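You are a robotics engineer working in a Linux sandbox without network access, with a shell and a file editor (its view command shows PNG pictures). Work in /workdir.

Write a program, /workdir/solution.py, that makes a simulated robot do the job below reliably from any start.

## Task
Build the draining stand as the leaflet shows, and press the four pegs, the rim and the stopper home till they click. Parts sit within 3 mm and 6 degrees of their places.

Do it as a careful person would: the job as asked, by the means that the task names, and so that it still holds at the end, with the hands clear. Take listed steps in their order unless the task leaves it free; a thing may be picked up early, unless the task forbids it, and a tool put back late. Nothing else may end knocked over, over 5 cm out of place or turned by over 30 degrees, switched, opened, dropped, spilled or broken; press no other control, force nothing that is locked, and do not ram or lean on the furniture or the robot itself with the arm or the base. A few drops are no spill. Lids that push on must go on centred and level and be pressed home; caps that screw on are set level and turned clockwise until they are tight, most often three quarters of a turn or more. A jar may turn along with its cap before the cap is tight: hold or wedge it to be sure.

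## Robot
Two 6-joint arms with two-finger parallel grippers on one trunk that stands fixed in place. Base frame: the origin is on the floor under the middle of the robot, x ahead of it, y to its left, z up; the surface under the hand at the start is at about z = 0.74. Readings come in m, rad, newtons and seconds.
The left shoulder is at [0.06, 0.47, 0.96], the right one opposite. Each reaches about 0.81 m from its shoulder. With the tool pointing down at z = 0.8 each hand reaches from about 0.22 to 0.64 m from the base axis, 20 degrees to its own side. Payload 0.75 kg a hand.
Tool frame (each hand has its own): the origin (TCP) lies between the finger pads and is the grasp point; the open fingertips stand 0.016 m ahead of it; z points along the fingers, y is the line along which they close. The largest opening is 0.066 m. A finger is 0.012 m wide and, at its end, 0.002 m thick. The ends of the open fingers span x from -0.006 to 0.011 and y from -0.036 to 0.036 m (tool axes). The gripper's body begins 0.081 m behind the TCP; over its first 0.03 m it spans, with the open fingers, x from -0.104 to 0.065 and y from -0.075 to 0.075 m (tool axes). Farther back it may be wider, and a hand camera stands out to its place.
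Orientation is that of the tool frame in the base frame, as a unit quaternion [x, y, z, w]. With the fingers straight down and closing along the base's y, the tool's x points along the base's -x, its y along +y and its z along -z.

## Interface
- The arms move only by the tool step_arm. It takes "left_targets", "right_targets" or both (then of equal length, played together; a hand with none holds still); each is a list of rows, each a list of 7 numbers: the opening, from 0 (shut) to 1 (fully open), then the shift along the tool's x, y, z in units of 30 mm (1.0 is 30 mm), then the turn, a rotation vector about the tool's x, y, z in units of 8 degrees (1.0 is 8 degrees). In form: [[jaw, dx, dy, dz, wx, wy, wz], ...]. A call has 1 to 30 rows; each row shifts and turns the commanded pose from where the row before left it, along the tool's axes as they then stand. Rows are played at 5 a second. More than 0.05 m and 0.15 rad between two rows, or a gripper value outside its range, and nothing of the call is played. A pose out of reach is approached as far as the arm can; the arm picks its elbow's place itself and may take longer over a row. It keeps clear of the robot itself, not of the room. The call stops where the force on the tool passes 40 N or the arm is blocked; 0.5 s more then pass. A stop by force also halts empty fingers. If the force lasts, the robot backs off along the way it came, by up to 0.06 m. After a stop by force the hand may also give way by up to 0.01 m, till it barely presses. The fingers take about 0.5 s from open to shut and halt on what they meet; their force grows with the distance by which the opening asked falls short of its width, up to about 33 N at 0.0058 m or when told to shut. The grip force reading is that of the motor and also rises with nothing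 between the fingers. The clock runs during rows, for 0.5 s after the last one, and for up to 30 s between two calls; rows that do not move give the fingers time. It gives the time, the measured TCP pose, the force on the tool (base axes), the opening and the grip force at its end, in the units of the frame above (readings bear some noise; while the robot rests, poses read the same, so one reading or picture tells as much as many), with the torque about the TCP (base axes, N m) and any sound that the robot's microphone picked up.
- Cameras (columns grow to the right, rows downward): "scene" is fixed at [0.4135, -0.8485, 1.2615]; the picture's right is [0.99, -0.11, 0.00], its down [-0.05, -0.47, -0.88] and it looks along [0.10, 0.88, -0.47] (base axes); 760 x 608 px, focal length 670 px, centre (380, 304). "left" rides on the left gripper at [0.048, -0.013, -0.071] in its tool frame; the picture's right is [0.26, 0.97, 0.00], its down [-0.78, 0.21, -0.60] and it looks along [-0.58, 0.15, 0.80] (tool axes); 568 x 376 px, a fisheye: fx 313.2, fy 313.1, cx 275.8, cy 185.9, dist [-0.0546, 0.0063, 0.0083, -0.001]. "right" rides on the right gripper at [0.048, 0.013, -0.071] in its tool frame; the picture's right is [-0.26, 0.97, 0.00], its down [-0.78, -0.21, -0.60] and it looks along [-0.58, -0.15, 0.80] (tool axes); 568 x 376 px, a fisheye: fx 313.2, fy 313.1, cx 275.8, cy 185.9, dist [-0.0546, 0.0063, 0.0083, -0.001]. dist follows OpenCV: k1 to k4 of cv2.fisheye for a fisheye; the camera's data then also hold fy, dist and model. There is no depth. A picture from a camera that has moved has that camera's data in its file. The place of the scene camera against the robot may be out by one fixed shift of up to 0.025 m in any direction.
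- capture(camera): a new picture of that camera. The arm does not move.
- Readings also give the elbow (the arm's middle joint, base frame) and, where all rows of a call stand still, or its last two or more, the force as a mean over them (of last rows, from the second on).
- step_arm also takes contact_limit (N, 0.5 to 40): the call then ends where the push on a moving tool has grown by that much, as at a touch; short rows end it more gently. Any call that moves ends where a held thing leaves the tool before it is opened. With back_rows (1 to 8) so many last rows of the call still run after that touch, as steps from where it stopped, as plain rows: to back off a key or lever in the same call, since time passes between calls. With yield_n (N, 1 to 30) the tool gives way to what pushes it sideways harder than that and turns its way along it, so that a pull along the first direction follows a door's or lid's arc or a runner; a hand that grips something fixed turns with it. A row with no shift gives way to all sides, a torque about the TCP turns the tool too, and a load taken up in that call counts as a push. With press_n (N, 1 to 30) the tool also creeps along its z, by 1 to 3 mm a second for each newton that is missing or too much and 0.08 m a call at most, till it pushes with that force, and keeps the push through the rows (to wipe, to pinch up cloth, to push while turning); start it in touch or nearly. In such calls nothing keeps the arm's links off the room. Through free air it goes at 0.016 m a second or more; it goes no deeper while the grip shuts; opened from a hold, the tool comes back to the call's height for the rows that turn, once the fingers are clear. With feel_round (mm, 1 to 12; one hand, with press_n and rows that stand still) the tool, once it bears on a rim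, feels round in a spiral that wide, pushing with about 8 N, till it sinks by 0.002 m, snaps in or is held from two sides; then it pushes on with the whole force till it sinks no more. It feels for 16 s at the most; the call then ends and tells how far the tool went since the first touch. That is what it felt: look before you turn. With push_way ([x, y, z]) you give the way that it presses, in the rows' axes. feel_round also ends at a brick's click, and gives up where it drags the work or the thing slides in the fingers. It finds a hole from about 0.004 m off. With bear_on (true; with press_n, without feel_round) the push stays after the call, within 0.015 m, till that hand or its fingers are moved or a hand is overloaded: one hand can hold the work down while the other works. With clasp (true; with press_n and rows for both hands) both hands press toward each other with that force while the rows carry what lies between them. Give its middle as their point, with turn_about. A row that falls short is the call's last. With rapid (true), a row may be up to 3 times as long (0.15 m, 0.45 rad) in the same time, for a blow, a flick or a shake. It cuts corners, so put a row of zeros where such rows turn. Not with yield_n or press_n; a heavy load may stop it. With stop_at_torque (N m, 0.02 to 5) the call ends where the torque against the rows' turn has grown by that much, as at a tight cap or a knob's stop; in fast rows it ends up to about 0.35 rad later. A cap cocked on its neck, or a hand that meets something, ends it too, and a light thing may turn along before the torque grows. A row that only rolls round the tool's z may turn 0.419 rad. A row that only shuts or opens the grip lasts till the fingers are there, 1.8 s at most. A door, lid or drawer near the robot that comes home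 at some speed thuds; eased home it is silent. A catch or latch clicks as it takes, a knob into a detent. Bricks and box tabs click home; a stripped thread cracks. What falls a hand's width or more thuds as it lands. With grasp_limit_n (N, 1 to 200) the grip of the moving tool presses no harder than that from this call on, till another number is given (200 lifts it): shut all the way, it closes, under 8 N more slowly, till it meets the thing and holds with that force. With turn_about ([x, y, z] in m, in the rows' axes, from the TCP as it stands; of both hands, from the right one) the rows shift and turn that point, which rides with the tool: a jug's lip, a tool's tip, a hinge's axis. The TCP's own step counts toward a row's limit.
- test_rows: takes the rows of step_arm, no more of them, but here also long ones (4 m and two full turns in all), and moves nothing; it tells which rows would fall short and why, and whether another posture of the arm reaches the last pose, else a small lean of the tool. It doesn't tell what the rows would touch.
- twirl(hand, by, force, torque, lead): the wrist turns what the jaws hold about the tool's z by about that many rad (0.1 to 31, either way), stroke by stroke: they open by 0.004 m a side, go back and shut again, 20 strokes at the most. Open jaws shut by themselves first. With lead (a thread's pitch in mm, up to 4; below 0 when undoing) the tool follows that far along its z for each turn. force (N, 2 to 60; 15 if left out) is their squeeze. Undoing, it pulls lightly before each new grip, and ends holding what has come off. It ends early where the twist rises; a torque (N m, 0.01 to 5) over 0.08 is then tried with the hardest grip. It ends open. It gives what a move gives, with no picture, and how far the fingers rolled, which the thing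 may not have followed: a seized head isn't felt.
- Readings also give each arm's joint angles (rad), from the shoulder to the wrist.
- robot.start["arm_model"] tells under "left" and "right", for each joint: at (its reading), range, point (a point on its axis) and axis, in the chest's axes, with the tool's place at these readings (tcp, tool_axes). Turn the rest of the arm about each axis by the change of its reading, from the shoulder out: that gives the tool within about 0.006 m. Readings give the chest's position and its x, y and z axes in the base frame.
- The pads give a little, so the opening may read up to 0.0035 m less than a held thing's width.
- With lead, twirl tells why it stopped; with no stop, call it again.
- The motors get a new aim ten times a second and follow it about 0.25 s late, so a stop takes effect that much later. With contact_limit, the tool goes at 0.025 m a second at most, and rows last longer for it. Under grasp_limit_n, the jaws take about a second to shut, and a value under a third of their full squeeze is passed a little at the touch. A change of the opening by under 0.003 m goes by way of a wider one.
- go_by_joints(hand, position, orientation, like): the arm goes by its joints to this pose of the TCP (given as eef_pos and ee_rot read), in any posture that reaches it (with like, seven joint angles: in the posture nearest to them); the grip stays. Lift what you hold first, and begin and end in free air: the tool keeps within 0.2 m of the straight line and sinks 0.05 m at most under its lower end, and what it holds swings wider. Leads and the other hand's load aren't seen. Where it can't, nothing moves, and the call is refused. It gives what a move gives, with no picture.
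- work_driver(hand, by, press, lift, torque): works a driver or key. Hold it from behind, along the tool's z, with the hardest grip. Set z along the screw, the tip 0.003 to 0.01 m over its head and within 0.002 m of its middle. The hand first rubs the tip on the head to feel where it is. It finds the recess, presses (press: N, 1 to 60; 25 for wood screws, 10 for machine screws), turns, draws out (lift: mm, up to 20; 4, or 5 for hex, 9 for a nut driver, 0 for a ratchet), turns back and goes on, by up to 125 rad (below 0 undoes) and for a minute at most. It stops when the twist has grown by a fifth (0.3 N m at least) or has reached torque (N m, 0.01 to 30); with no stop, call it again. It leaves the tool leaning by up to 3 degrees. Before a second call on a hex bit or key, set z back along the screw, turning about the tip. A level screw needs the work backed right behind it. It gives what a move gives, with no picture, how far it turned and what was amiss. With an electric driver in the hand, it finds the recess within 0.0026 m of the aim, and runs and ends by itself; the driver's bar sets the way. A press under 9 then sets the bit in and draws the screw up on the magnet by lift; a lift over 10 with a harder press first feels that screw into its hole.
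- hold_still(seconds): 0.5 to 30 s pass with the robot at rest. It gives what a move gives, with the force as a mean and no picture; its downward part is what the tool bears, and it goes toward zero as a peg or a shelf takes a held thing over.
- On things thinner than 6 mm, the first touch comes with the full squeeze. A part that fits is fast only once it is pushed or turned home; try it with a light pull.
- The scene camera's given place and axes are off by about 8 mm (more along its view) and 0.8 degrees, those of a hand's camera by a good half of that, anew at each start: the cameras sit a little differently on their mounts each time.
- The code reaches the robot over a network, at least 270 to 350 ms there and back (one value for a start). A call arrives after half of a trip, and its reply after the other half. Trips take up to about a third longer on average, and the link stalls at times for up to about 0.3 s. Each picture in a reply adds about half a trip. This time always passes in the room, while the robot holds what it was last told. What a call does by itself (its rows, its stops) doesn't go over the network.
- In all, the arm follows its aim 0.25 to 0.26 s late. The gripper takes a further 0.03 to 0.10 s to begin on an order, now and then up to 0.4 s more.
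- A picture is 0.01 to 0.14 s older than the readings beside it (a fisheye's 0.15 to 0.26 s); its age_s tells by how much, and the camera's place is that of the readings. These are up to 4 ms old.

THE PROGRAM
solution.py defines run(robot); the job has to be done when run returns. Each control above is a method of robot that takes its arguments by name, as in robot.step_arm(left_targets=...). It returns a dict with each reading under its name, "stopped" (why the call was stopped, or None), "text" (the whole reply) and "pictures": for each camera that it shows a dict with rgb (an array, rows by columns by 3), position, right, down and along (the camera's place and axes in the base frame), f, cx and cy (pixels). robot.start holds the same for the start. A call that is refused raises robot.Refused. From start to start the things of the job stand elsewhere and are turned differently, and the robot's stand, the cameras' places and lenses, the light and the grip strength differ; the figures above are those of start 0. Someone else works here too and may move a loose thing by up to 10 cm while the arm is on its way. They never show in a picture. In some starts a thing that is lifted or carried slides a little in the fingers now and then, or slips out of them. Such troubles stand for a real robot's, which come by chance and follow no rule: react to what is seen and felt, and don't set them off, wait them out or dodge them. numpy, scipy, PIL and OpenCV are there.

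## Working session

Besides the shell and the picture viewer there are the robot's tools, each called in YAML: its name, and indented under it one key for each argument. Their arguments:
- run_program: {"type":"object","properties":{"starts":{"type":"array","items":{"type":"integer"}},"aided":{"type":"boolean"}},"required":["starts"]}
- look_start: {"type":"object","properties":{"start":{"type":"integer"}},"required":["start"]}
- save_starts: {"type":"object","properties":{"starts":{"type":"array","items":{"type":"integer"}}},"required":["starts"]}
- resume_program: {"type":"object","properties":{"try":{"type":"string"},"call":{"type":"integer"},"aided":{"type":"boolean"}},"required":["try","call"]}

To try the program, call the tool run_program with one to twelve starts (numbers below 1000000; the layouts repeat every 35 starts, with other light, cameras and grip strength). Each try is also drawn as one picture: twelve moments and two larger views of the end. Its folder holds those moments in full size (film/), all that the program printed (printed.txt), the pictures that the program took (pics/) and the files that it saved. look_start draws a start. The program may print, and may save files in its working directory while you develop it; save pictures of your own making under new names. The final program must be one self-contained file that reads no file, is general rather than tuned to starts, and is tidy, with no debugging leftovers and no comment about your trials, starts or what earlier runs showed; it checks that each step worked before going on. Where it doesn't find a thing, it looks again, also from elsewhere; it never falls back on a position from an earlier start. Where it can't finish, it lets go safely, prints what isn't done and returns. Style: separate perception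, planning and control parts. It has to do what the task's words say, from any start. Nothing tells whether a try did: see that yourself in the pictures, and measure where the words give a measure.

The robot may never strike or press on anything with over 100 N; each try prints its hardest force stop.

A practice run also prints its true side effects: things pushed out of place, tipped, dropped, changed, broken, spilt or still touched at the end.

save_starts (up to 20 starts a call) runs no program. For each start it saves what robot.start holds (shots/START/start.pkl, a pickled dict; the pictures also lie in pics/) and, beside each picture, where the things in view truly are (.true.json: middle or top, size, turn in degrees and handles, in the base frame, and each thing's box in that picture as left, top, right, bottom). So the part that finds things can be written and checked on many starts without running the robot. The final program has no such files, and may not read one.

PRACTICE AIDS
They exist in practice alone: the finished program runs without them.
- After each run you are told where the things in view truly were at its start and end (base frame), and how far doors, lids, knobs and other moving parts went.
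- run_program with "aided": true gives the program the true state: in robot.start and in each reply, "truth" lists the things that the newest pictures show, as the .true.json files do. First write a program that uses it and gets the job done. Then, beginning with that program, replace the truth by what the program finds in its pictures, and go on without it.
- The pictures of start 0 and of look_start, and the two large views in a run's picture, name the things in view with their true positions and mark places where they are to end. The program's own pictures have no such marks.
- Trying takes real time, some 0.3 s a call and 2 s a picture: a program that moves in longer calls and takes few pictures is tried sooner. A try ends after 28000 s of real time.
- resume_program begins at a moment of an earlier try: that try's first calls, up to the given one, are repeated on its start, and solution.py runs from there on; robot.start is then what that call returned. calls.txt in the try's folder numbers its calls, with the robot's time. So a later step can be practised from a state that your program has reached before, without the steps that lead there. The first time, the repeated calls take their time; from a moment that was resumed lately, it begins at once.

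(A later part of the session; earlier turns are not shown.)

```bash
cd /workdir; cat src/g_scene.py
```

```text
from f_kinematics import *  # DEV
# ======================================================================================
# Perception, part 3: one Kalman filter over the errors of both arms and the poses of all things.
# ======================================================================================

FIT_NOISE = scatter(0.08 * MM, 0.06 * DEG)      # what no single picture can tell better
SLACK = np.array([1.2, 1.5, 1.5, 2.0, 2.0, 2.0]) * 1e-3     # rad: joint errors that the arm model misses
SLACK_RANGE = 0.35                              # rad of travel over which they change
USUAL_LOADS = np.array([0, 0.6, 0.7, 0, 0, 0])


def lying_flat(shift, yaw, rise=0.1 * MM, tilt=0.05 * DEG):
    """The covariance of a thing that rests on a level surface."""
    return scatter((shift, shift, rise), (tilt, tilt, yaw))


class Unknown:
    """Six numbers of the belief: a pose, or a value for each joint."""

    def __init__(self, value, span):
        self.value, self.span = value, span

    def nudge(self, step):
        self.value = nudged(self.value, step) if self.value.ndim == 2 else self.value + step


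class Belief:
    """The covariance of all unknowns. Rows say how a step depends on the steps of all unknowns."""

    def __init__(self):
        self.unknowns, self.covariance = [], np.zeros((0, 0))

    def add(self, value, covariance):
        size = len(self.covariance)
        self.covariance = np.pad(self.covariance, (0, 6))
        self.unknowns.append(Unknown(value, slice(size, size + 6)))
        self.loosen(self.unknowns[-1], covariance)
        return self.unknowns[-1]

    def state(self):
        return self.covariance.copy(), [unknown.value for unknown in self.unknowns]

    def restore(self, state):
        self.covariance = state[0].copy()
        for unknown, value in zip(self.unknowns, state[1]):
            unknown.value = value

    def rows(self, *terms):
        rows = np.zeros((6, len(self.covariance)))
        for unknown, matrix in terms:
            rows[:, unknown.span] += matrix
        return rows

    def spread(self, rows):
        return rows @ self.covariance @ rows.T

    def loosen(self, unknown, covariance, keep=1.0):
        """Keeps a share of an unknown's error and adds a new one."""
        self.covariance[unknown.span] *= keep
        self.covariance[:, unknown.span] *= keep
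        self.covariance[unknown.span, unknown.span] += covariance

    def rewrite(self, unknown, value, rows):
        """Gives an unknown a new meaning, as a function of the others."""
        across, own = rows @ self.covariance, self.spread(rows)
        self.covariance[unknown.span], self.covariance[:, unknown.span] = across, across.T
        self.covariance[unknown.span, unknown.span] = own
        unknown.value = value

    def learn(self, rows, information, evidence, noise):
        """Takes in a measurement of a step, given as its information matrix and vector."""
        across = self.covariance @ rows.T
        mix = np.linalg.inv(np.eye(6) + information @ (rows @ across + noise))
        change = across @ mix @ evidence
        self.covariance -= across @ mix @ information @ across.T
        self.covariance = (self.covariance + self.covariance.T) / 2
        for unknown in self.unknowns:
            unknown.nudge(change[unknown.span])


class Arm:
    """Where an arm truly is at given readings: its joints' offsets, its stand and its camera's mount."""

    def __init__(self, name, start, belief):
        self.name, self.belief = name, belief
        self.side = 1 if name == "left" else -1
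        self.chain = Chain(start["arm_model"][name], np.array(start["chest position"], float))
        self.lens = Picture(start["pictures"][name])
        self.lens.pose, self.cast = inverse(self.told_tool(start)) @ self.lens.told, np.zeros(2)
        self.lens.block_out(finger_hulls(OPENING))
        self.stand = belief.add(pose(self.chain.shoulder), 0)
        self.offsets, self.sag, self.slack = (belief.add(np.zeros(6), 0) for _ in range(3))
        self.mount = belief.add(self.lens.pose, scatter(4.5 * MM, 0.3 * DEG))
        self.joints, self.gap = self.chain.backward(self.told_tool(start)), OPENING
        self.distrust()

    def distrust(self):
        """Keeps the estimates of the arm's errors but forgets how sure they were."""
        self.belief.loosen(self.stand, scatter(8 * MM, 0.7 * DEG), keep=0)
        self.belief.loosen(self.offsets, np.diag(np.array([25, 25, 25, 45, 45, 45]) ** 2 * 1e-6), keep=0)
        self.belief.loosen(self.sag, np.diag(np.array([1e-3, 15, 15, 15, 15, 1e-3]) ** 2 * 1e-6), keep=0)
        self.belief.loosen(self.slack, np.diag(SLACK ** 2), keep=0)

    def told_tool(self, reading):
        return pose(reading[self.name + "_eef_pos"], Rotation.from_quat(reading[self.name + "_ee_rot"]).as_matrix())

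    def move_to(self, joints):
        keep = np.exp(-norm(joints - self.joints) / SLACK_RANGE)
        self.belief.loosen(self.slack, np.diag(SLACK ** 2) * (1 - keep ** 2), keep)
        self.slack.value = self.slack.value * keep
        self.joints = joints

    def loads(self, joints):
        """How hard gravity turns each joint, between -1 and 1."""
        upper, fore = np.sin(joints[..., 1] + self.chain.crook), np.sin(joints[..., 1] + joints[..., 2])
        roll, pitch, zero = self.chain.sense * joints[..., 3], joints[..., 4], np.zeros_like(upper)
        level = np.cos(joints[..., 1] + joints[..., 2])
        hand = fore * np.cos(pitch) + level * np.sin(pitch) * np.cos(roll)
        return np.stack([zero, 0.55 * upper + 0.35 * fore + 0.1 * hand, 0.75 * fore + 0.25 * hand,
                         -fore * np.sin(pitch) * np.sin(roll), fore * np.cos(pitch) * np.cos(roll) + level * np.sin(pitch), zero], axis=-1)

    def errors(self, joints):
        return self.offsets.value + self.slack.value + self.sag.value * (self.loads(joints) - USUAL_LOADS)

    def footing(self):
        return self.stand.value @ pose(-self.chain.shoulder)

    def links(self, joints):
        """The true elbow, wrist and tool's pose at given readings."""
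        elbow, wrist, tool = self.chain.links(joints + self.errors(joints))
        footing = self.footing()
        return carry(footing, elbow), carry(footing, wrist), footing @ tool

    def tool(self, joints=None):
        return self.links(self.joints if joints is None else joints)[2]

    def camera(self):
        return self.tool() @ self.mount.value

    def solve(self, tools):
        """The readings at which the tool truly is at one pose or many; NaN where it cannot get there."""
        true = self.chain.backward(inverse(self.footing()) @ tools)
        return true - self.errors(true - self.errors(true))

    def tool_rows(self, point):
        """How the tool's step about a point depends on the arm's unknowns."""
        joints = self.joints + self.errors(self.joints)
        turning = lever(self.tool()[:3, 3], point) @ in_axes(self.stand.value[:3, :3]) @ self.chain.jacobian(joints)
        return self.belief.rows((self.stand, lever(self.stand.value[:3, 3], point)), (self.offsets, turning),
                                (self.slack, turning), (self.sag, turning * (self.loads(self.joints) - USUAL_LOADS)))

    def riding_rows(self, unknown, point):
        """The same for a frame that rides on the tool."""
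        tool = self.tool()
        own = lever(carry(tool, unknown.value[:3, 3]), point) @ in_axes(tool[:3, :3])
        return self.tool_rows(point) + self.belief.rows((unknown, own))

    def hulls(self):
        """The gripper and the forearm as convex pieces in the base frame."""
        elbow, wrist, tool = self.links(self.joints)
        cube = corners(30, 30, -30, 30) * MM
        return [carry(tool, hull) for hull in finger_hulls(self.gap) + body_hulls(self.side)] \
            + [np.vstack([cube + wrist, cube + elbow])]


class Thing:
    """A thing of the job. Its unknown is its pose in the base frame or, while it is held, in the tool's."""

    def __init__(self, kind, belief):
        self.kind, self.shape, self.belief = kind, kind.shape, belief
        self.unknown = belief.add(np.eye(4), 0)
        self.found, self.holder, self.rests_on, self.taken_from = False, None, None, np.eye(4)

    @property
    def pose(self):
        return self.holder.tool() @ self.unknown.value if self.holder else self.unknown.value

    @property
    def middle(self):
        return carry(self.pose, self.shape.middle)

    def rows(self, point):
        if self.holder:
            return self.holder.riding_rows(self.unknown, point)
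        return self.belief.rows((self.unknown, lever(self.pose[:3, 3], point)))

    def play(self, covariance, pivot=None, place=None):
        """The covariance of the thing's step from that of a motion about a pivot; a round thing has no spin."""
        place = self.pose if place is None else place
        middle = carry(place, self.shape.middle)
        to_middle, unspun = lever(middle if pivot is None else pivot, middle), np.eye(6)
        if self.kind.folds == 0:
            unspun[3:, 3:] -= 0.99 * np.outer(place[:3, 2], place[:3, 2])
        matrix = lever(middle, place[:3, 3]) @ unspun @ to_middle
        return matrix @ covariance @ matrix.T

    def spin(self, place, angle):
        """The covariance of a turn about its own axis, for a round thing that shows it."""
        axis = np.r_[0, 0, 0, place[:3, 2]] * (self.kind.folds > 2)
        return np.outer(axis, axis) * angle ** 2

    def sliding(self, shift, angle):
        """The covariance of a held thing's step as it slides and turns between the pads."""
        tool = self.holder.tool()
        axes = in_axes(tool[:3, :3])
        return self.play(axes @ scatter(np.array([1, 0.1, 1]) * shift, np.array([0.35, 1, 0.35]) * angle) @ axes.T, carry(tool, PINCH))

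    def doubts(self):
        """Ever wider covariances of a step that the thing may have made unseen."""
        if self.holder:
            return [self.sliding(3 * MM, 6 * DEG), self.sliding(8 * MM, 18 * DEG)]
        if self.kind in CARRIERS:
            return [lying_flat(4 * MM, 2 * DEG), lying_flat(14 * MM, 4 * DEG), lying_flat(40 * MM, 2 * DEG)]
        if self.rests_on:
            return [self.play(scatter(2 * MM, 3 * DEG))]
        return [self.play(lying_flat(4 * MM, 6 * DEG, 1.5 * MM, 2 * DEG)) + self.spin(self.pose, 5 * DEG),
                self.play(lying_flat(12 * MM, 20 * DEG, 3 * MM, 4 * DEG)) + self.spin(self.pose, 7 * DEG)]

    def expect(self, place, covariance, beside=None):
        """Starts afresh from a pose, which may be known only against another thing."""
        self.found, self.holder, self.rests_on = True, None, None
        self.belief.rewrite(self.unknown, place, beside.rows(place[:3, 3]) if beside else self.belief.rows())
        self.belief.loosen(self.unknown, covariance)

    def attach(self, arm):
        place, tool = self.pose, arm.tool()
        rows = in_axes(tool[:3, :3].T) @ (self.rows(place[:3, 3]) - arm.tool_rows(place[:3, 3]))
        self.belief.rewrite(self.unknown, inverse(tool) @ place, rows)
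        self.holder, self.rests_on, self.taken_from = arm, None, place

    def lose(self):
        """Keeps only the place where the thing last was."""
        self.unknown.value = self.pose
        self.found, self.holder, self.rests_on = False, None, None

    def detach(self):
        place = self.pose
        self.belief.rewrite(self.unknown, place, self.rows(place[:3, 3]))
        self.holder = None


@dataclass(eq=False)
class View:
    """A picture with the arm that took it and the readings of both arms at that time."""
    picture: Picture
    arm: Arm
    postures: dict
    fits: dict

    @cached_property
    def blobs(self):
        return Blobs(self.picture)

    def coloured(self, colour):
        """How well each pixel fits a colour; steel is told by its perforations."""
        return np.minimum(5 * self.blobs.map(STEEL, 4), 1) if colour == STEEL else self.picture.colours[colour]


class Scene:
    """All that is known about the arms and the things."""

    def __init__(self, start):
        belief = self.belief = Belief()
        self.left, self.right = self.arms = [Arm(name, start, belief) for name in ("left", "right")]
        kinds = [BASE, MAT, HOOP_HOLDER, PEG_HOLDER, BAR, SLEEVE, RIM, GRID, STOPPER] + [RAIL] * 2 + [HOOP] * 6 + [PEG] * 4
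        self.things = [Thing(kind, belief) for kind in kinds]
        self.base, self.mat, self.hoop_holder, self.peg_holder, self.bar, self.sleeve, self.rim, self.grid, self.stopper = self.things[:9]
        self.rails, self.hoops, self.pegs = self.things[9:11], self.things[11:17], self.things[17:]
        self.holders = [self.hoop_holder, self.peg_holder]
        self.searching, self.noise = True, FIT_NOISE      # while a search is on, things may stand anywhere

    def other(self, arm):
        return self.right if arm is self.left else self.left

    def held(self, arm):
        return next((thing for thing in self.things if thing.holder is arm), None)

    def free_arms(self):
        return [arm for arm in self.arms if not self.held(arm)]

    def level(self, points):
        """The height of the mat or the table under points."""
        local = np.abs(carry(inverse(self.mat.pose), points))
        on_mat = (local[..., 0] < MAT.shape.high[0]) & (local[..., 1] < MAT.shape.high[1])
        return np.where(on_mat, MAT_TOP, TABLE_TOP)

    def riders(self, thing):
        """A thing and the parts that sit on it."""
        return [thing] + [part for part in self.known() if part.rests_on is thing]

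    def stand(self):
        return self.riders(self.base)

    def shake(self, things, covariance, motion=np.eye(4)):
        """Moves things together, and allows for a further step of the first one that takes the others along."""
        spread = np.zeros((len(self.belief.covariance), 6))
        for thing in things:
            if thing.holder:
                spread[thing.unknown.span] = in_axes(thing.holder.tool()[:3, :3].T)
            else:
                self.belief.rewrite(thing.unknown, motion @ thing.pose, in_axes(motion[:3, :3]) @ thing.rows(thing.pose[:3, 3]))
                spread[thing.unknown.span] = lever(things[0].pose[:3, 3], thing.pose[:3, 3])
        self.belief.covariance += spread @ covariance @ spread.T

    def known(self, *but):
        return [thing for thing in self.things if thing.found and thing not in but]

    @contextmanager
    def without(self, things):
        """Plans as though some known things were not there."""
        for thing in things:
            thing.found = False
        try:
            yield
        finally:
            for thing in things:
                thing.found = True

    @contextmanager
    def search(self):
        self.searching = True
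        try:
            yield
        finally:
            self.searching = False

    def bodies(self, *but):
        return [(thing.shape, thing.pose) for thing in self.known(*but)]

    def surroundings(self):
        return [(shape, self.mat.pose) for shape in SURROUNDINGS if self.mat.found]

    def view(self, arm, data):
        return View(Picture(data, arm.cast), arm, {each: (each.joints, each.gap) for each in self.arms}, {})

    def enter(self, view):
        """Puts the arms where they were for a view, and its camera where it is now believed to have been."""
        for arm, (joints, gap) in view.postures.items():
            arm.move_to(joints)
            arm.gap = gap
        view.picture.pose = view.arm.camera()
        view.picture.block_out([hull for arm in self.arms for hull in arm.hulls()[:6 if arm is view.arm else None]])

    def against_camera(self, view, thing):
        point = thing.pose[:3, 3]
        return thing.rows(point) - view.arm.riding_rows(view.arm.mount, point)

    def fit(self, view, thing, doubt=0):
        """How a thing fits a view that has been entered; nothing is learnt from it yet."""
        view.picture.pose = view.arm.camera()
        covariance = self.belief.spread(self.against_camera(view, thing)) + self.noise + doubt
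        return align(view.picture, thing.shape, thing.pose, covariance, self.bodies(thing), view.blobs)

    def accept(self, view, thing, fit):
        evidence = fit.information @ difference(fit.pose, thing.pose) + fit.pull
        self.belief.learn(self.against_camera(view, thing), fit.information, evidence, self.noise)
        view.picture.pose = view.arm.camera()

    def learn_from(self, views, things):
        for view, thing in itertools.product(views, things):
            fit = view.fits[thing] = self.fit(view, thing)
            if convincing(fit):
                self.accept(view, thing, fit)

    def observe(self, views, *suspects):
        """Learns from all that the views of one moment show, the surest things first; the suspects may have moved."""
        for view in views:
            self.enter(view)
        self.learn_from(views, self.known(*(rider for thing in suspects for rider in self.riders(thing))))
        for thing in suspects:
            if thing is self.stopper and not thing.rests_on:
                self.tell_ends(views, thing)
            self.track(views, thing)
            self.learn_from(views, self.riders(thing))
        for view in views: hook('observed', self, view)  # DEV

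    def support(self, views, thing):
        """How many edge samples of a thing and its riders some views bear out, and what share of those on show."""
        return tally([self.fit(view, rider) for view in views for rider in self.riders(thing)])

    def tell_ends(self, views, thing):
        """Turns round a thing whose ends have the same outline, if some views bear that out better."""
        before, leads = self.belief.state(), []
        for end in (np.eye(4), pose(2 * thing.shape.middle, UPTURNED)):
            old, new = thing.unknown.value, thing.unknown.value @ end
            self.belief.rewrite(thing.unknown, new, self.belief.rows((thing.unknown, lever(old[:3, 3], new[:3, 3]))))
            fits = [self.fit(view, thing, thing.doubts()[0]) for view in views]
            leads.append(sum(2 * fit.found - fit.shown for fit in fits if fit))
        if leads[1] < max(leads[0], 10) + 3.5:
            self.belief.restore(before)
        else: hook('say', f'   TURNED ROUND {leads}')  # DEV

    def track(self, views, thing):
        """Tries whether a thing has moved by one of ever wider doubts, and keeps what all the views bear out best."""
        before = chosen = self.belief.state()
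        found, agreement = self.support(views, thing)
        was, old = (found, agreement), thing.pose  # DEV
        for doubt, view in itertools.product(thing.doubts(), views):
            if found > 12 and agreement > 0.85:
                break
            self.belief.restore(before)
            fit = self.fit(view, thing, doubt)
            if convincing(fit):
                self.shake(self.riders(thing), doubt)
                self.accept(view, thing, fit)
                more, better = self.support(views, thing)
                if more * better > 1.2 * found * agreement + 2:
                    chosen, found, agreement = self.belief.state(), more, better
        self.belief.restore(chosen)
        if chosen is not before: hook('say', f'   MOVED {thing.kind.name} {difference(thing.pose, old) * np.repeat([1e3, 1 / DEG], 3)} {was[0]:.0f} {was[1]:.2f} -> {found:.0f} {agreement:.2f}')  # DEV
        hook('tracked', self, thing, found, agreement)  # DEV

    def shows(self, views, thing):
        """Whether some observed views bear out that a thing is where it is believed to be."""
        agreement = tally([view.fits[rider] for view in views for rider in self.riders(thing)])[1]
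        return any(convincing(view.fits[thing]) for view in views) and (thing.kind not in CARRIERS or agreement > 0.55)

    def fit_mount(self, arm, views):
        """Finds the camera's place on the gripper from the outlines of the open fingers."""
        data = dict(views[0].picture.data, rgb=np.median([view.picture.rgb for view in views], axis=0))
        picture = Picture(data)
        picture.colours[BLACK] = ramp(picture.smooth.max(axis=2), 100, 60)
        rows = -self.belief.rows((arm.mount, lever(arm.mount.value[:3, 3], np.zeros(3))))
        for noise in (scatter(1 * MM, 0.3 * DEG), FIT_NOISE):
            picture.pose = arm.mount.value
            fit = refine(picture, FINGERS, np.eye(4), np.eye(4), self.belief.spread(rows) + FIT_NOISE, (), (45, 30, 18, 10, 5, 3, 2))
            self.belief.learn(rows, fit.information, fit.information @ difference(fit.pose, np.eye(4)) + fit.pull, noise)
        arm.lens.pose = arm.mount.value
        arm.lens.block_out(finger_hulls(OPENING) + finger_hulls(OPENING - 6 * MM))


def convincing(fit):
    return fit is not None and fit.agreement > 0.45 and fit.found > 12 and fit.surprise < 7


def tally(fits):
    """The number of edge samples that some fits found in their places, and their share of all on show."""
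    found, shown = (sum(getattr(fit, name) for fit in fits if fit) for name in ("found", "shown"))
    return found, found / max(shown, 1)


def hook(*args):  # DEV
    for f in HOOKS: f(*args)  # DEV
HOOKS = []  # DEV
```

```bash
cd /workdir; sed -n 1,300p src/l_job.py
```

```text
from k_control import *  # DEV
# ======================================================================================
# Control, part 2: both hands and their cameras together.
# ======================================================================================

# Where the camera looks from and to in the survey, for the left hand; the right one mirrors it.
SURVEY = [((0.36, 0.17, 1.10), (0.54, 0.04)), ((0.43, 0.25, 1.05), (0.53, 0.06)), ((0.26, 0.13, 1.06), (0.40, 0.03)),
          ((0.27, 0.31, 1.06), (0.42, 0.28)), ((0.46, 0.34, 1.07), (0.66, 0.30)), ((0.47, 0.49, 1.05), (0.60, 0.44)),
          ((0.26, 0.47, 1.06), (0.42, 0.49)), ((0.37, 0.52, 1.05), (0.38, 0.41))]
AROUND = np.array([(0, 0, 0), (1, 0, 0), (-1, 0, 0), (0, 1, 0), (0, -1, 0)])


class Crew:
    """Both hands: keeps them out of each other's way and looks through their cameras."""

    def __init__(self, robot):
        self.scene, self.ear = Scene(robot.start), Ear()
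        self.hands = {arm: Hand(robot, self.scene, arm, self.ear) for arm in self.scene.arms}
        self.random = np.random.default_rng(0)

    def park(self, arm):
        self.hands[arm].travel(arm.solve(pose((0.27, 0.46 * arm.side, 1.02), DOWNWARD)))

    def go(self, arm, goal, gap=None, then=()):
        """Takes an arm to a posture; the other one makes way if it is near that or the postures to come."""
        scene, other, postures = self.scene, self.scene.other(arm), np.array([goal, *then])
        if np.isnan(postures).any():
            raise Setback(f"the {arm.name} arm cannot reach")
        near = Room(scene, arm, OPENING)
        near.obstacles, near.floor = arm_body(other), 0
        if near.clearance(postures).min() < 18 * MM or route(Room(scene, arm), goal) is None:
            self.park(other)
        self.hands[arm].travel(goal, gap)

    def look(self, arms, *suspects):
        """Takes a picture with each of some arms and learns from them; tells which of the suspects were seen."""
        views = [self.hands[arm].snap() for arm in arms]
        self.scene.observe(views, *suspects)
        return [thing for thing in suspects if self.scene.shows(views, thing)]

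    def watch(self, arm, points, own=(), then=(), afresh=False):
        """Brings an idle arm's camera to where it sees some points, clear of the other arm's postures to come."""
        scene, worker = self.scene, self.scene.other(arm)
        beside = [worker.camera()[:3, 3]] + [arm.camera()[:3, 3]] * afresh
        keep_off = [body for joints in then for body in arm_body(worker, joints)]
        now = 0 if afresh else view_worth(scene, arm, arm.joints, points, own, beside)
        for _ in range(3 if now < 0.6 else 0):
            goal, worth = vantage(scene, arm, points, own, beside, keep_off, self.random)
            hook('say', f'   watch {now:.2f} -> {worth:.2f}')  # DEV
            if worth < 1.35 * now + 0.02:
                return
            if route(Room(scene, arm), goal) is not None:
                return self.hands[arm].travel(goal, OPENING)

    def confirm(self, arms, thing, *others):
        """Looks at a thing that may have moved, if need be from elsewhere too; tells whether it was seen."""
        if thing in self.look(arms, *others, thing):
            return True
        for arm in sorted(self.scene.free_arms(), key=lambda each: each is arms[0]):
            self.watch(arm, carry(thing.pose, thing.shape.skin[::len(thing.shape.skin) // 20]), [thing], afresh=True)
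            if thing in self.look([arm], *others, thing):
                return True
        return False

    def survey(self, wander=0.0):
        """Views of the whole table, from points that stray from the usual ones by up to some distance."""
        scene, views = self.scene, []
        for arm in scene.free_arms():
            self.park(scene.other(arm))
            for eye, target in SURVEY:
                mirror, stray = np.array([1, arm.side, 1]), self.random.uniform(-wander, wander, 3) * (1, 1, 0)
                stray[1] = -abs(stray[1]) if eye[1] > 0.4 else stray[1]
                goal = looking(arm, (eye + stray) * mirror, np.r_[target, MAT_TOP] * mirror)
                if within_limits(arm, goal):
                    self.hands[arm].travel(goal, OPENING)
                    views.append(self.hands[arm].snap())
        return views

    def scan(self, middle, earlier):
        """Views of the table round a point, from other sides than some earlier views."""
        scene, views = self.scene, []
        points = np.r_[middle[:2], MAT_TOP + 25 * MM] + np.vstack([AROUND * 0.04, AROUND[1:] * 0.1])
        for arm in sorted(scene.free_arms(), key=lambda each: norm(each.chain.shoulder - middle)):
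            for _ in range(3):
                beside = [view.picture.pose[:3, 3] for view in earlier + views]
                goal, worth = vantage(scene, arm, points, (), beside, (), self.random, 0.2)
                if worth > 0 and route(Room(scene, arm), goal) is not None:
                    self.hands[arm].travel(goal, OPENING)
                    views.append(self.hands[arm].snap())
                    scene.enter(views[-1])
        return views

    def seek(self, thing, hints=()):
        """Finds a thing again: near where it last was, or else anywhere on the table. What lies near that place may have been knocked."""
        scene, views, middle = self.scene, [], thing.middle
        near = [other for other in scene.known(thing, scene.mat) if not (other.rests_on or other.holder)
                and other.shape.distance(carry(inverse(other.pose), middle[None]))[0] < 0.13]
        with scene.search():
            for wander, least in ((None, 0.6), (None, 0.55), (0.0, 0.5), (0.04, 0.42)):
                for view in self.scan(middle, views) if wander is None else self.survey(wander):
                    scene.observe([view], *near * (not views))
                    views.append(view)
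                if views and (find_carrier(scene, thing, views) if thing.kind in CARRIERS
                              else find_fallen(scene, thing, views, least, [thing.pose, thing.taken_from, *hints])):
                    for view in views:
                        scene.observe([view])
                    return
        raise DeadEnd(f"the {thing.kind.name} cannot be found")

    def miss(self, thing):
        """Follows up a thing that is not seen at its place: what carries it has moved, or else it is lost."""
        carrier, before = thing if thing.kind in CARRIERS else thing.rests_on, thing.middle
        if carrier:
            self.seek(carrier)
        if thing is not carrier and norm(thing.middle - before) < 5 * MM:
            thing.lose()


# ======================================================================================
# Control, part 3: handling the parts.
# ======================================================================================

PUSHES = (3, 7, 11, 15)     # N, one after the other until a part clicks


class Handler:
    """Picks things up, puts them down or into their seats, and slides the base."""

    def __init__(self, crew):
        self.crew, self.scene, self.hands, self.ear = crew, crew.scene, crew.hands, crew.ear

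    def grip(self, thing, grasp):
        """Closes a hand on a thing, after a look at whether it is still there."""
        arm, hand, name = grasp.arm, self.hands[grasp.arm], thing.kind.name
        hook('say', f' grip {name} {arm.name} cost {grasp.cost:.1f} {grasp.hold.point} lean {angle_between((thing.pose @ grasp.tool)[:3, 2], -EZ) / DEG:.0f} gap {grasp.gap * 1e3:.0f}')  # DEV
        planned = thing.pose @ grasp.tool
        over = arm.solve(shifted(planned, HOVER * EZ))
        self.crew.go(arm, over, None if np.isnan(over).any() else hand.widest(over, grasp.gap), [arm.solve(planned)])
        if not self.crew.confirm([arm], thing, *filter(None, [thing.rests_on])):
            self.crew.miss(thing)
            raise Setback(f"the {name} is not where it was")
        tool = thing.pose @ grasp.tool
        if norm(difference(tool, planned) * np.repeat([1, 0.05], 3)) > 8 * MM or norm(arm.joints - over) > 0.1:
            if not (thing.rests_on or thing.kind in CARRIERS) and norm(tool[:3, 3] - planned[:3, 3]) > 8 * MM:
                thing.lose()
            raise Setback(f"the {name} lies otherwise than it seemed")
        hand.glide(shifted(tool, 11 * MM * EZ), 10 * MM, gap=grasp.gap)
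        if hand.settle(tool, 1.4 * MM, PINCH)[2] > (max(grasp.hold.depth, 2) + 2) * MM:
            raise Setback(f"the fingers do not get down beside the {name}")
        if grasp.hold.shallow:
            hand.glide(shifted(tool, -3 * MM * EZ), 2 * MM, push=0)
        hand.shut()
        self.ear.clicked = False
        hook('say', f'   gripped {arm.gap * 1e3:.1f} of {grasp.hold.width}')  # DEV
        if not max(grasp.width - 4.5 * MM, 1.5 * MM) < arm.gap < grasp.width + 2.5 * MM:
            raise Setback(f"the grip on the {name} is {arm.gap / MM:.0f} mm wide")

    def take(self, thing, grasp):
        self.grip(thing, grasp)
        thing.attach(grasp.arm)
        thing.unknown.value = thing.unknown.value @ grasp.hold.yielding()
        pinch = carry(thing.unknown.value, np.array(grasp.hold.point) * MM)
        if abs(pinch[1]) < 5 * MM:
            thing.unknown.value = shifted(thing.unknown.value, -pinch[1] * EY)
        self.scene.shake([thing], thing.play(scatter(0.8 * MM, 1.5 * DEG), carry(grasp.arm.tool(), PINCH)))

    def lift(self, thing):
        self.hands[thing.holder].rise(35 * MM)
        seen = self.crew.look([thing.holder], thing)
        hook('held', self, thing, seen)  # DEV

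    def let_go(self, arm, gap=None):
        thing, hand = self.scene.held(arm), self.hands[arm]
        if thing:
            thing.detach()
        hand.open(gap or release_gap(arm.gap + 1 * MM))

    def set_down(self, thing, places):
        """Puts a held thing on the table, at the first of some places that will do; if it cannot rest so, it topples."""
        scene, arm, hand = self.scene, thing.holder, self.hands[thing.holder]
        place, drop = choose_landing(scene, thing, places)
        if place is None:
            raise Setback(f"the {thing.kind.name} cannot be put down as it is held")
        hook('say', f'   set down at {carry(place, thing.shape.middle) * 1e3} drop {drop * 1e3:.0f} unrest {unrest(thing.kind, place) / DEG:.0f}')  # DEV

        def tool(height):
            return shifted(place, (height * MM + drop) * EZ) @ inverse(thing.unknown.value)

        self.crew.go(arm, arm.solve(tool(35)), then=[arm.solve(tool(0))])
        scene.shake([thing], thing.sliding(1 * MM, 2 * DEG))
        self.crew.look([arm], thing)
        hand.glide(tool(7))
        hand.glide(tool(0), 4 * MM, push=1)
        self.let_go(arm)
        if unrest(thing.kind, place) > 10 * DEG:
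            thing.lose()
            hand.glide(arm.tool() @ pose(-30 * MM * EZ), 6 * MM)
            return hand.rise(HOVER)
        landed = shifted(place, (thing.middle - carry(place, thing.shape.middle)) * (1, 1, 0))
        thing.expect(landed, thing.play(lying_flat(2 * MM, 3 * DEG, 0.3 * MM, 0.3 * DEG), place=landed) + thing.spin(landed, 3 * DEG), scene.mat)
        hand.rise(HOVER)
        if not self.crew.confirm([arm], thing):
            thing.lose()

    def discard(self, thing, keep_out=()):
        """Puts a held thing on some free spot: in a pose in which it rests, or failing that as it hangs."""
        yaws = about_z(np.arange(0, 360, 45) * DEG)
        spots = [itertools.islice(free_spots(self.scene, thing, yaws @ way, keep_out, [thing.holder]), 0, 600, 3)
                 for way in (*thing.kind.rests, thing.pose[:3, :3])]
        self.set_down(thing, itertools.chain(*spots))

    def put_aside(self, thing, grasp, place):
        hook('say', f' aside {thing.kind.name} to {place[:3, 3] * 1e3} yaw {yaw_of(place) / DEG:.0f}')  # DEV
        self.take(thing, grasp)
        self.lift(thing)
        self.set_down(thing, [place])

    def haul(self, shift):
        """Slides the base by one of its walls."""
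        scene, base = self.scene, self.scene.base
        grasp = haul_grasp(scene, shift)
        if grasp is None:
            raise Setback("no hand can slide the base")
        arm, hand = grasp.arm, self.hands[grasp.arm]
        self.grip(base, grasp)
        start = arm.tool()
        try:
            hand.glide(shifted(start, 0.1 * shift + 2.5 * MM * EZ), 5 * MM)
            hand.glide(shifted(start, shift + 1.5 * MM * EZ), 8 * MM)
        finally:
            scene.shake(scene.stand(), lying_flat(4 * MM, 3 * DEG, 0, 0), pose((arm.tool()[:3, 3] - start[:3, 3]) * (1, 1, 0)))
        self.let_go(arm)
        hand.rise(2 * HOVER)
        if not self.crew.confirm([arm], base):
            self.crew.seek(base)
        hook('say', f'   hauled {base.pose[:3, 3] * 1e3} {yaw_of(base.pose) / DEG:.1f}')  # DEV

    def bring_over(self, step, afresh):
        """Holds a part over its seat and measures both with both cameras."""
        scene, part, kind, arm = self.scene, step.part, step.part.kind, step.part.holder
        idle = scene.other(arm)
        for _ in range(2):
            place = choose_placing(scene, part, step.release_place)
            if place is None:
                raise Setback(f"the {kind.name} cannot be put in as it is held")
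            over, *then = [arm.solve(step.tool(place, height)) for height in (kind.entry + 15, kind.drop, 55)]
            self.crew.go(arm, over, then=then)
            mouths = feet_of(kind, step.place) + (kind.entry + 3) * MM * EZ
            ring = np.vstack([AROUND * 9 * MM + np.abs(AROUND).sum(axis=1, keepdims=True) * 6 * MM * EZ, AROUND[1:] * 6 * MM + 25 * MM * EZ])
            self.crew.watch(idle, (mouths[:, None] + ring).reshape(-1, 3), [part], then, afresh)
            scene.shake([part], part.sliding(1 * MM, 2 * DEG))
            seen = self.crew.look([arm, idle], scene.base, part)
            hook('report', self, step, f'over {[t.kind.name for t in seen]}')  # DEV
            if scene.base not in seen and not self.crew.confirm([idle], scene.base):
                self.crew.seek(scene.base)
            elif part not in seen and not self.crew.confirm([arm], part):
                raise Setback(f"the {kind.name} is not seen in the hand")
            beside, _, lean = step.errors()
            if beside < 9 * MM and lean < 5 * DEG:
                return
        raise Setback(f"the {kind.name} does not come to hang over its seat")

    def enter(self, step, spread):
        """Lowers a part lightly until it passes the mouth of its seat; it goes up again where it meets the rim."""
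        part, kind, hand = step.part, step.part.kind, self.hands[step.part.holder]
        place, feet = step.nearest_place(), carry(part.unknown.value, carry(inverse(part.pose), feet_of(kind, part.pose)))
        aside = spread * turn(EZ * self.crew.random.uniform(0, np.pi))[0]
        for offset in (0 * aside, aside, -aside):
            hand.settle(shifted(step.tool(place, kind.entry + 3), offset), 0.8 * MM, feet)
            hook('report', self, step, 'aligned')  # DEV
            hand.glide(shifted(step.tool(place, kind.entry - 7), offset), 3 * MM)
            hook('report', self, step, 'pecked')  # DEV
            if step.engaged:
                return
            hand.glide(shifted(hand.arm.tool(), 9 * MM * EZ), 5 * MM)
        raise Setback(f"the {kind.name} does not enter its seat")

    def press(self, step):
        """Pushes a part home: harder and harder until it clicks, if it is one that does."""
        kind, hand, place = step.part.kind, self.hands[step.part.holder], step.nearest_place()
        for push in PUSHES if kind.clicks else PUSHES[:1]:
            hand.glide(step.tool(place, 0), 4 * MM, push=push)
            hook('report', self, step, f'press {push}')  # DEV
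            if self.ear.clicked or step.height < -4 * MM:
                break
        step.presses += 1

    def is_in(self, step):
        """Whether a part that was pushed into its seat can be let go; if in doubt, it is looked at."""
        part, arm = step.part, step.part.holder
        if self.ear.clicked or (not part.kind.clicks and step.engaged and step.height < (3.5 + part.kind.drop) * MM):
            return True
        self.hands[arm].relax()
        self.scene.shake([part], part.sliding(2 * MM, 3 * DEG))
        self.crew.look([arm, self.scene.other(arm)], self.scene.base, part)
        hook('report', self, step, 'doubted')  # DEV
        return self.ear.clicked or step.engaged

    def withdraw(self, step):
        """Draws a held part out of its seat, unless it clicks as the load comes off."""
```

```bash
cd /workdir; sed -n 300,560p src/l_job.py
```

```text
        """Draws a held part out of its seat, unless it clicks as the load comes off."""
        hand = self.hands[step.part.holder]
        hand.glide(shifted(hand.arm.tool(), 2.5 * MM * EZ))
        if not self.ear.clicked:
            self.lift(step.part)

    def leave(self, step):
        """Lets go of a part in its seat, and sees whether it is home."""
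        scene, part, kind, arm = self.scene, step.part, step.part.kind, step.part.holder
        place = step.nearest_place()
        self.let_go(arm, arm.gap + 5 * MM if kind.drop else None)
        part.expect(place, part.play(lying_flat(1 * MM, 1 * DEG, 3 * MM, 1.5 * DEG), place=place) + part.spin(place, 3 * DEG), scene.base)
        step.clicked |= self.ear.clicked
        self.hands[arm].rise(HOVER)
        step.clicked |= self.ear.clicked
        seen = self.crew.confirm([arm, scene.other(arm)], part, scene.base)
        hook('report', self, step, f'left {seen} {step.clicked} rel {(inverse(scene.base.pose) @ part.pose)[:3, 3] * 1e3}')  # DEV
        if not (step.clicked or seen and step.engaged):
            part.lose()
            raise Setback(f"the {kind.name} is not seen in its seat")
        if not (step.clicked or step.home and step.fast):
            raise Setback(f"the {kind.name} is not home")
        part.rests_on = scene.base

    def recover(self):
        """Opens fingers that hold nothing, and takes the hands up from whatever they are near."""
        for arm, hand in self.hands.items():
            if not self.scene.held(arm) and hand.jaw == 0:
                self.let_go(arm, hand.width + 8 * MM)
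                hand.rise(HOVER)
            if Room(self.scene, arm).clearance(arm.joints[None])[0] < 8 * MM:
                hand.rise(30 * MM)


# ======================================================================================
# The job.
# ======================================================================================


class Builder:
    """Works through the leaflet, and tries a step again when it does not work."""

    def __init__(self, robot):
        self.crew = Crew(robot)
        self.scene, self.handler, self.stretches = self.crew.scene, Handler(self.crew), []
        self.base_suits = ([], np.zeros(3))     # the stretch for which the base's place was last looked into, and that place

    def steps(self):
        return [step for stretch in self.stretches for step in stretch]

    def take_stock(self, attempt):
        scene = self.scene
        views = self.crew.survey(0.02 * attempt)
        agreement = calibrate(scene, views)
        hook('say', f'stock {agreement:.2f} cast {scene.left.cast} {scene.right.cast}')  # DEV
        if agreement < 0.5:
            raise Setback("the mat and the base are not made out")
        for thing in (scene.bar, *scene.rails, scene.sleeve, scene.rim, scene.grid, scene.stopper):
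            find_loose(scene, thing, views, 0.4)
        for view in views:
            scene.observe([view])
        scene.searching, self.stretches = False, leaflet(scene)

    def seat_of(self, part):
        return next(step.place for step in self.steps() if step.part is part)

    def find_all(self):
        for thing in self.scene.things:
            if not thing.found:
                self.crew.seek(thing, [self.seat_of(thing)])

    def remove(self, thing, keep_out=()):
        """Puts a thing on a free spot outside some obstacles, by whatever grasp there is."""
        _, grasp, place = plan_staging(self.scene, thing, self.seat_of(thing), keep_out)
        if grasp:
            self.handler.put_aside(thing, grasp, place)
        elif grasp := any_grasp(self.scene, thing):
            self.handler.take(thing, grasp)
            self.handler.lift(thing)
            self.handler.discard(thing, keep_out)
        else:
            raise DeadEnd(f"no hand can get at the {thing.kind.name}")
        self.find_all()

    def make_room(self, thing, keep_out=()):
        """Removes the neighbours that keep the hands from a thing; tells whether there were any."""
        neighbours = crowding(self.scene, thing)
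        for other in neighbours:
            self.remove(other, [(ELBOW_ROOM, pose(thing.middle)), *keep_out])
        return bool(neighbours)

    def bring_base(self, stretch, attempt):
        """Slides the base to where the hands can best do the rest of a stretch, after clearing its way."""
        scene, handler = self.scene, self.handler
        for thing in filter(None, map(scene.held, scene.arms)) if attempt else ():
            handler.discard(thing)
        self.find_all()
        shift = choose_shift(scene, [step for step in stretch if not step.done])
        hook('say', f'base shift {shift * 1e3}')  # DEV
        if norm(shift) == 0:
            return
        for arm in filter(scene.held, scene.arms):
            self.crew.park(arm)
        for thing in in_the_way(scene, shift):
            self.make_room(thing, lanes(scene, shift))
            self.remove(thing, lanes(scene, shift))
        for leg in legs_of(shift):
            handler.haul(leg)

    def prepare(self, stretch):
        """Looks into the base's place at the start of a stretch, and whenever the base has moved."""
        if self.base_suits[0] is not stretch or norm(self.scene.base.middle - self.base_suits[1]) > 12 * MM:
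            self.persist(self.bring_base, stretch, attempts=5)
            self.base_suits = (stretch, self.scene.base.middle)

    def choose_part(self, step):
        """Gives a step the one of the like parts that is best to take; returns that grasp, or None."""
        best, chosen = None, step
        rivals = [other for other in self.steps() if other is not step and other.part.kind is step.part.kind and other.part.found and not other.done]
        for other in [step] + rivals * (not step.engaged and not entangled(self.scene, step.part)):
            if best is None or best.cost > 1.2:
                grasp = best_grasp(self.scene, other.part, step.release_place[None], beat=best.cost - 0.4 if best else np.inf)
                best, chosen = (grasp, other) if grasp else (best, chosen)
        step.part, chosen.part = chosen.part, step.part
        return best

    def fetch(self, step):
        """Takes a step's part with a grip that suits its seat, by way of a better spot if need be."""
        grasp = self.choose_part(step)
        if grasp is None and not step.engaged and self.make_room(step.part):
            grasp = self.choose_part(step)
        scene, part, place = self.scene, step.part, step.release_place
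        if not step.engaged and (grasp is None or grasp.cost > 2.5):
            cost, first, spot = plan_staging(scene, part, place, straight_on=True)
            hook('say', f' direct {grasp and grasp.cost} staged {cost}')  # DEV
            if first and (grasp is None or cost < grasp.cost):
                self.handler.put_aside(part, first, spot)
                self.find_all()
                grasp = best_grasp(scene, part, place[None])
            elif grasp is None:
                self.remove(part)
                grasp = best_grasp(scene, part, place[None])
        if grasp is None:
            raise Setback(f"no hand can take the {part.kind.name} to its seat")
        self.handler.take(part, grasp)

    def insert(self, step, attempt):
        """Takes a held part over its seat, into it and home."""
        scene, handler = self.scene, self.handler
        try:
            if not step.engaged:
                handler.bring_over(step, afresh=attempt % 3 == 2)
                handler.enter(step, spread=min(attempt, 3) * 0.6 * MM)
            if not step.part.kind.drop:
                handler.press(step)
        except Setback:
            if not (step.part.holder and (self.crew.ear.clicked or step.engaged)):
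                raise
        finally:
            scene.shake(scene.stand(), lying_flat(0.7 * MM, 0.3 * DEG, 0, 0))
            for carrier in step.carriers:
                scene.shake([carrier.part], lying_flat(0.25 * MM, 0.1 * DEG, 0, 0))
        if not handler.is_in(step):
            raise Setback(f"the {step.part.kind.name} has not gone into its seat")

    def mount(self, stretch, step, attempt):
        """Does a step, or goes on with it from wherever its part is."""
        scene, handler = self.scene, self.handler
        for other in filter(None, map(scene.held, scene.arms)):
            if other is not step.part:
                handler.discard(other)
        self.find_all()
        if step.home and step.fast and not step.part.holder:
            step.part.rests_on = scene.base
            return
        if not step.engaged:
            self.prepare(stretch)
            if step.part.holder and choose_placing(scene, step.part, step.release_place) is None:
                handler.discard(step.part)
        if not step.part.holder:
            self.fetch(step)
            if not step.engaged:
                handler.lift(step.part)
            elif step.presses % 2 == 0 and step.presses and not step.home:
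                handler.withdraw(step)
        if not self.crew.ear.clicked:
            self.insert(step, attempt)
        handler.leave(step)

    def inspect(self, attempt):
        """Looks over the stand from both sides; a part that is not seen at home is no longer done."""
        scene, steps = self.scene, [step for step in self.steps() if step.done and not step.clicked]
        for arm in scene.arms:
            self.crew.watch(arm, np.array([step.part.middle for step in steps]), scene.stand(), afresh=True)
        views = [self.crew.hands[arm].snap() for arm in scene.arms]
        scene.observe(views, scene.base, *(step.part for step in steps))
        for step in steps:
            found, agreement = tally([view.fits[step.part] for view in views])
            hook('say', f'   inspect {step.part.kind.name} {found:.0f} {agreement:.2f} {np.array(step.errors()) * (1e3, 1e3, 1 / DEG)}')  # DEV
            if not step.home:
                step.part.rests_on = None
            elif agreement < 0.25 and sum(fit.shown for view in views if (fit := view.fits[step.part])) > 60:
                step.part.lose()

    def persist(self, action, *arguments, attempts):
        """Tries an action until it works or runs into a second dead end; tells whether it worked."""
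        dead_ends = 0
        for attempt in range(attempts):
            try:
                if attempt:
                    self.handler.recover()
                action(*arguments, attempt)
                return True
            except (Setback, np.linalg.LinAlgError) as setback:
                print(f"Setback: {setback}.")
                hook('say', f'SETBACK {setback}')  # DEV
                dead_ends += isinstance(setback, DeadEnd)
                if dead_ends == 2:
                    break
        return False

    def build(self):
        """Does all steps that are still open; tells whether they worked."""
        for stretch in self.stretches:
            for step in stretch:
                if not step.done: hook('checkpoint', self, step.part)  # DEV
                if not step.done and not self.persist(self.mount, stretch, step, attempts=12):
                    return False
        return True

    def finish(self, attempt):
        """Puts down whatever is still held and takes both hands clear."""
        self.handler.recover()
        for thing in filter(None, map(self.scene.held, self.scene.arms)):
            self.handler.discard(thing)
        for arm in self.scene.arms:
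            self.crew.park(arm)

    def work(self):
        try:
            if self.stretches or self.persist(self.take_stock, attempts=3):
                if self.build() and self.persist(self.inspect, attempts=2):
                    self.build()
        finally:
            self.persist(self.finish, attempts=3)
        self.report()

    def report(self):
        left = [step.part.kind.name for step in self.steps() if not step.done]
        silent = [step.part.kind.name for step in self.steps() if step.done and step.part.kind.clicks and not step.clicked]
        if silent:
            print("Pressed home, but not heard to click:", ", ".join(silent))
        if left or not self.stretches:
            print("Not done:", ", ".join(left) or "the whole stand")
        elif not silent:
            print("The stand is built.")


def run(robot):
    Builder(robot).work()
```

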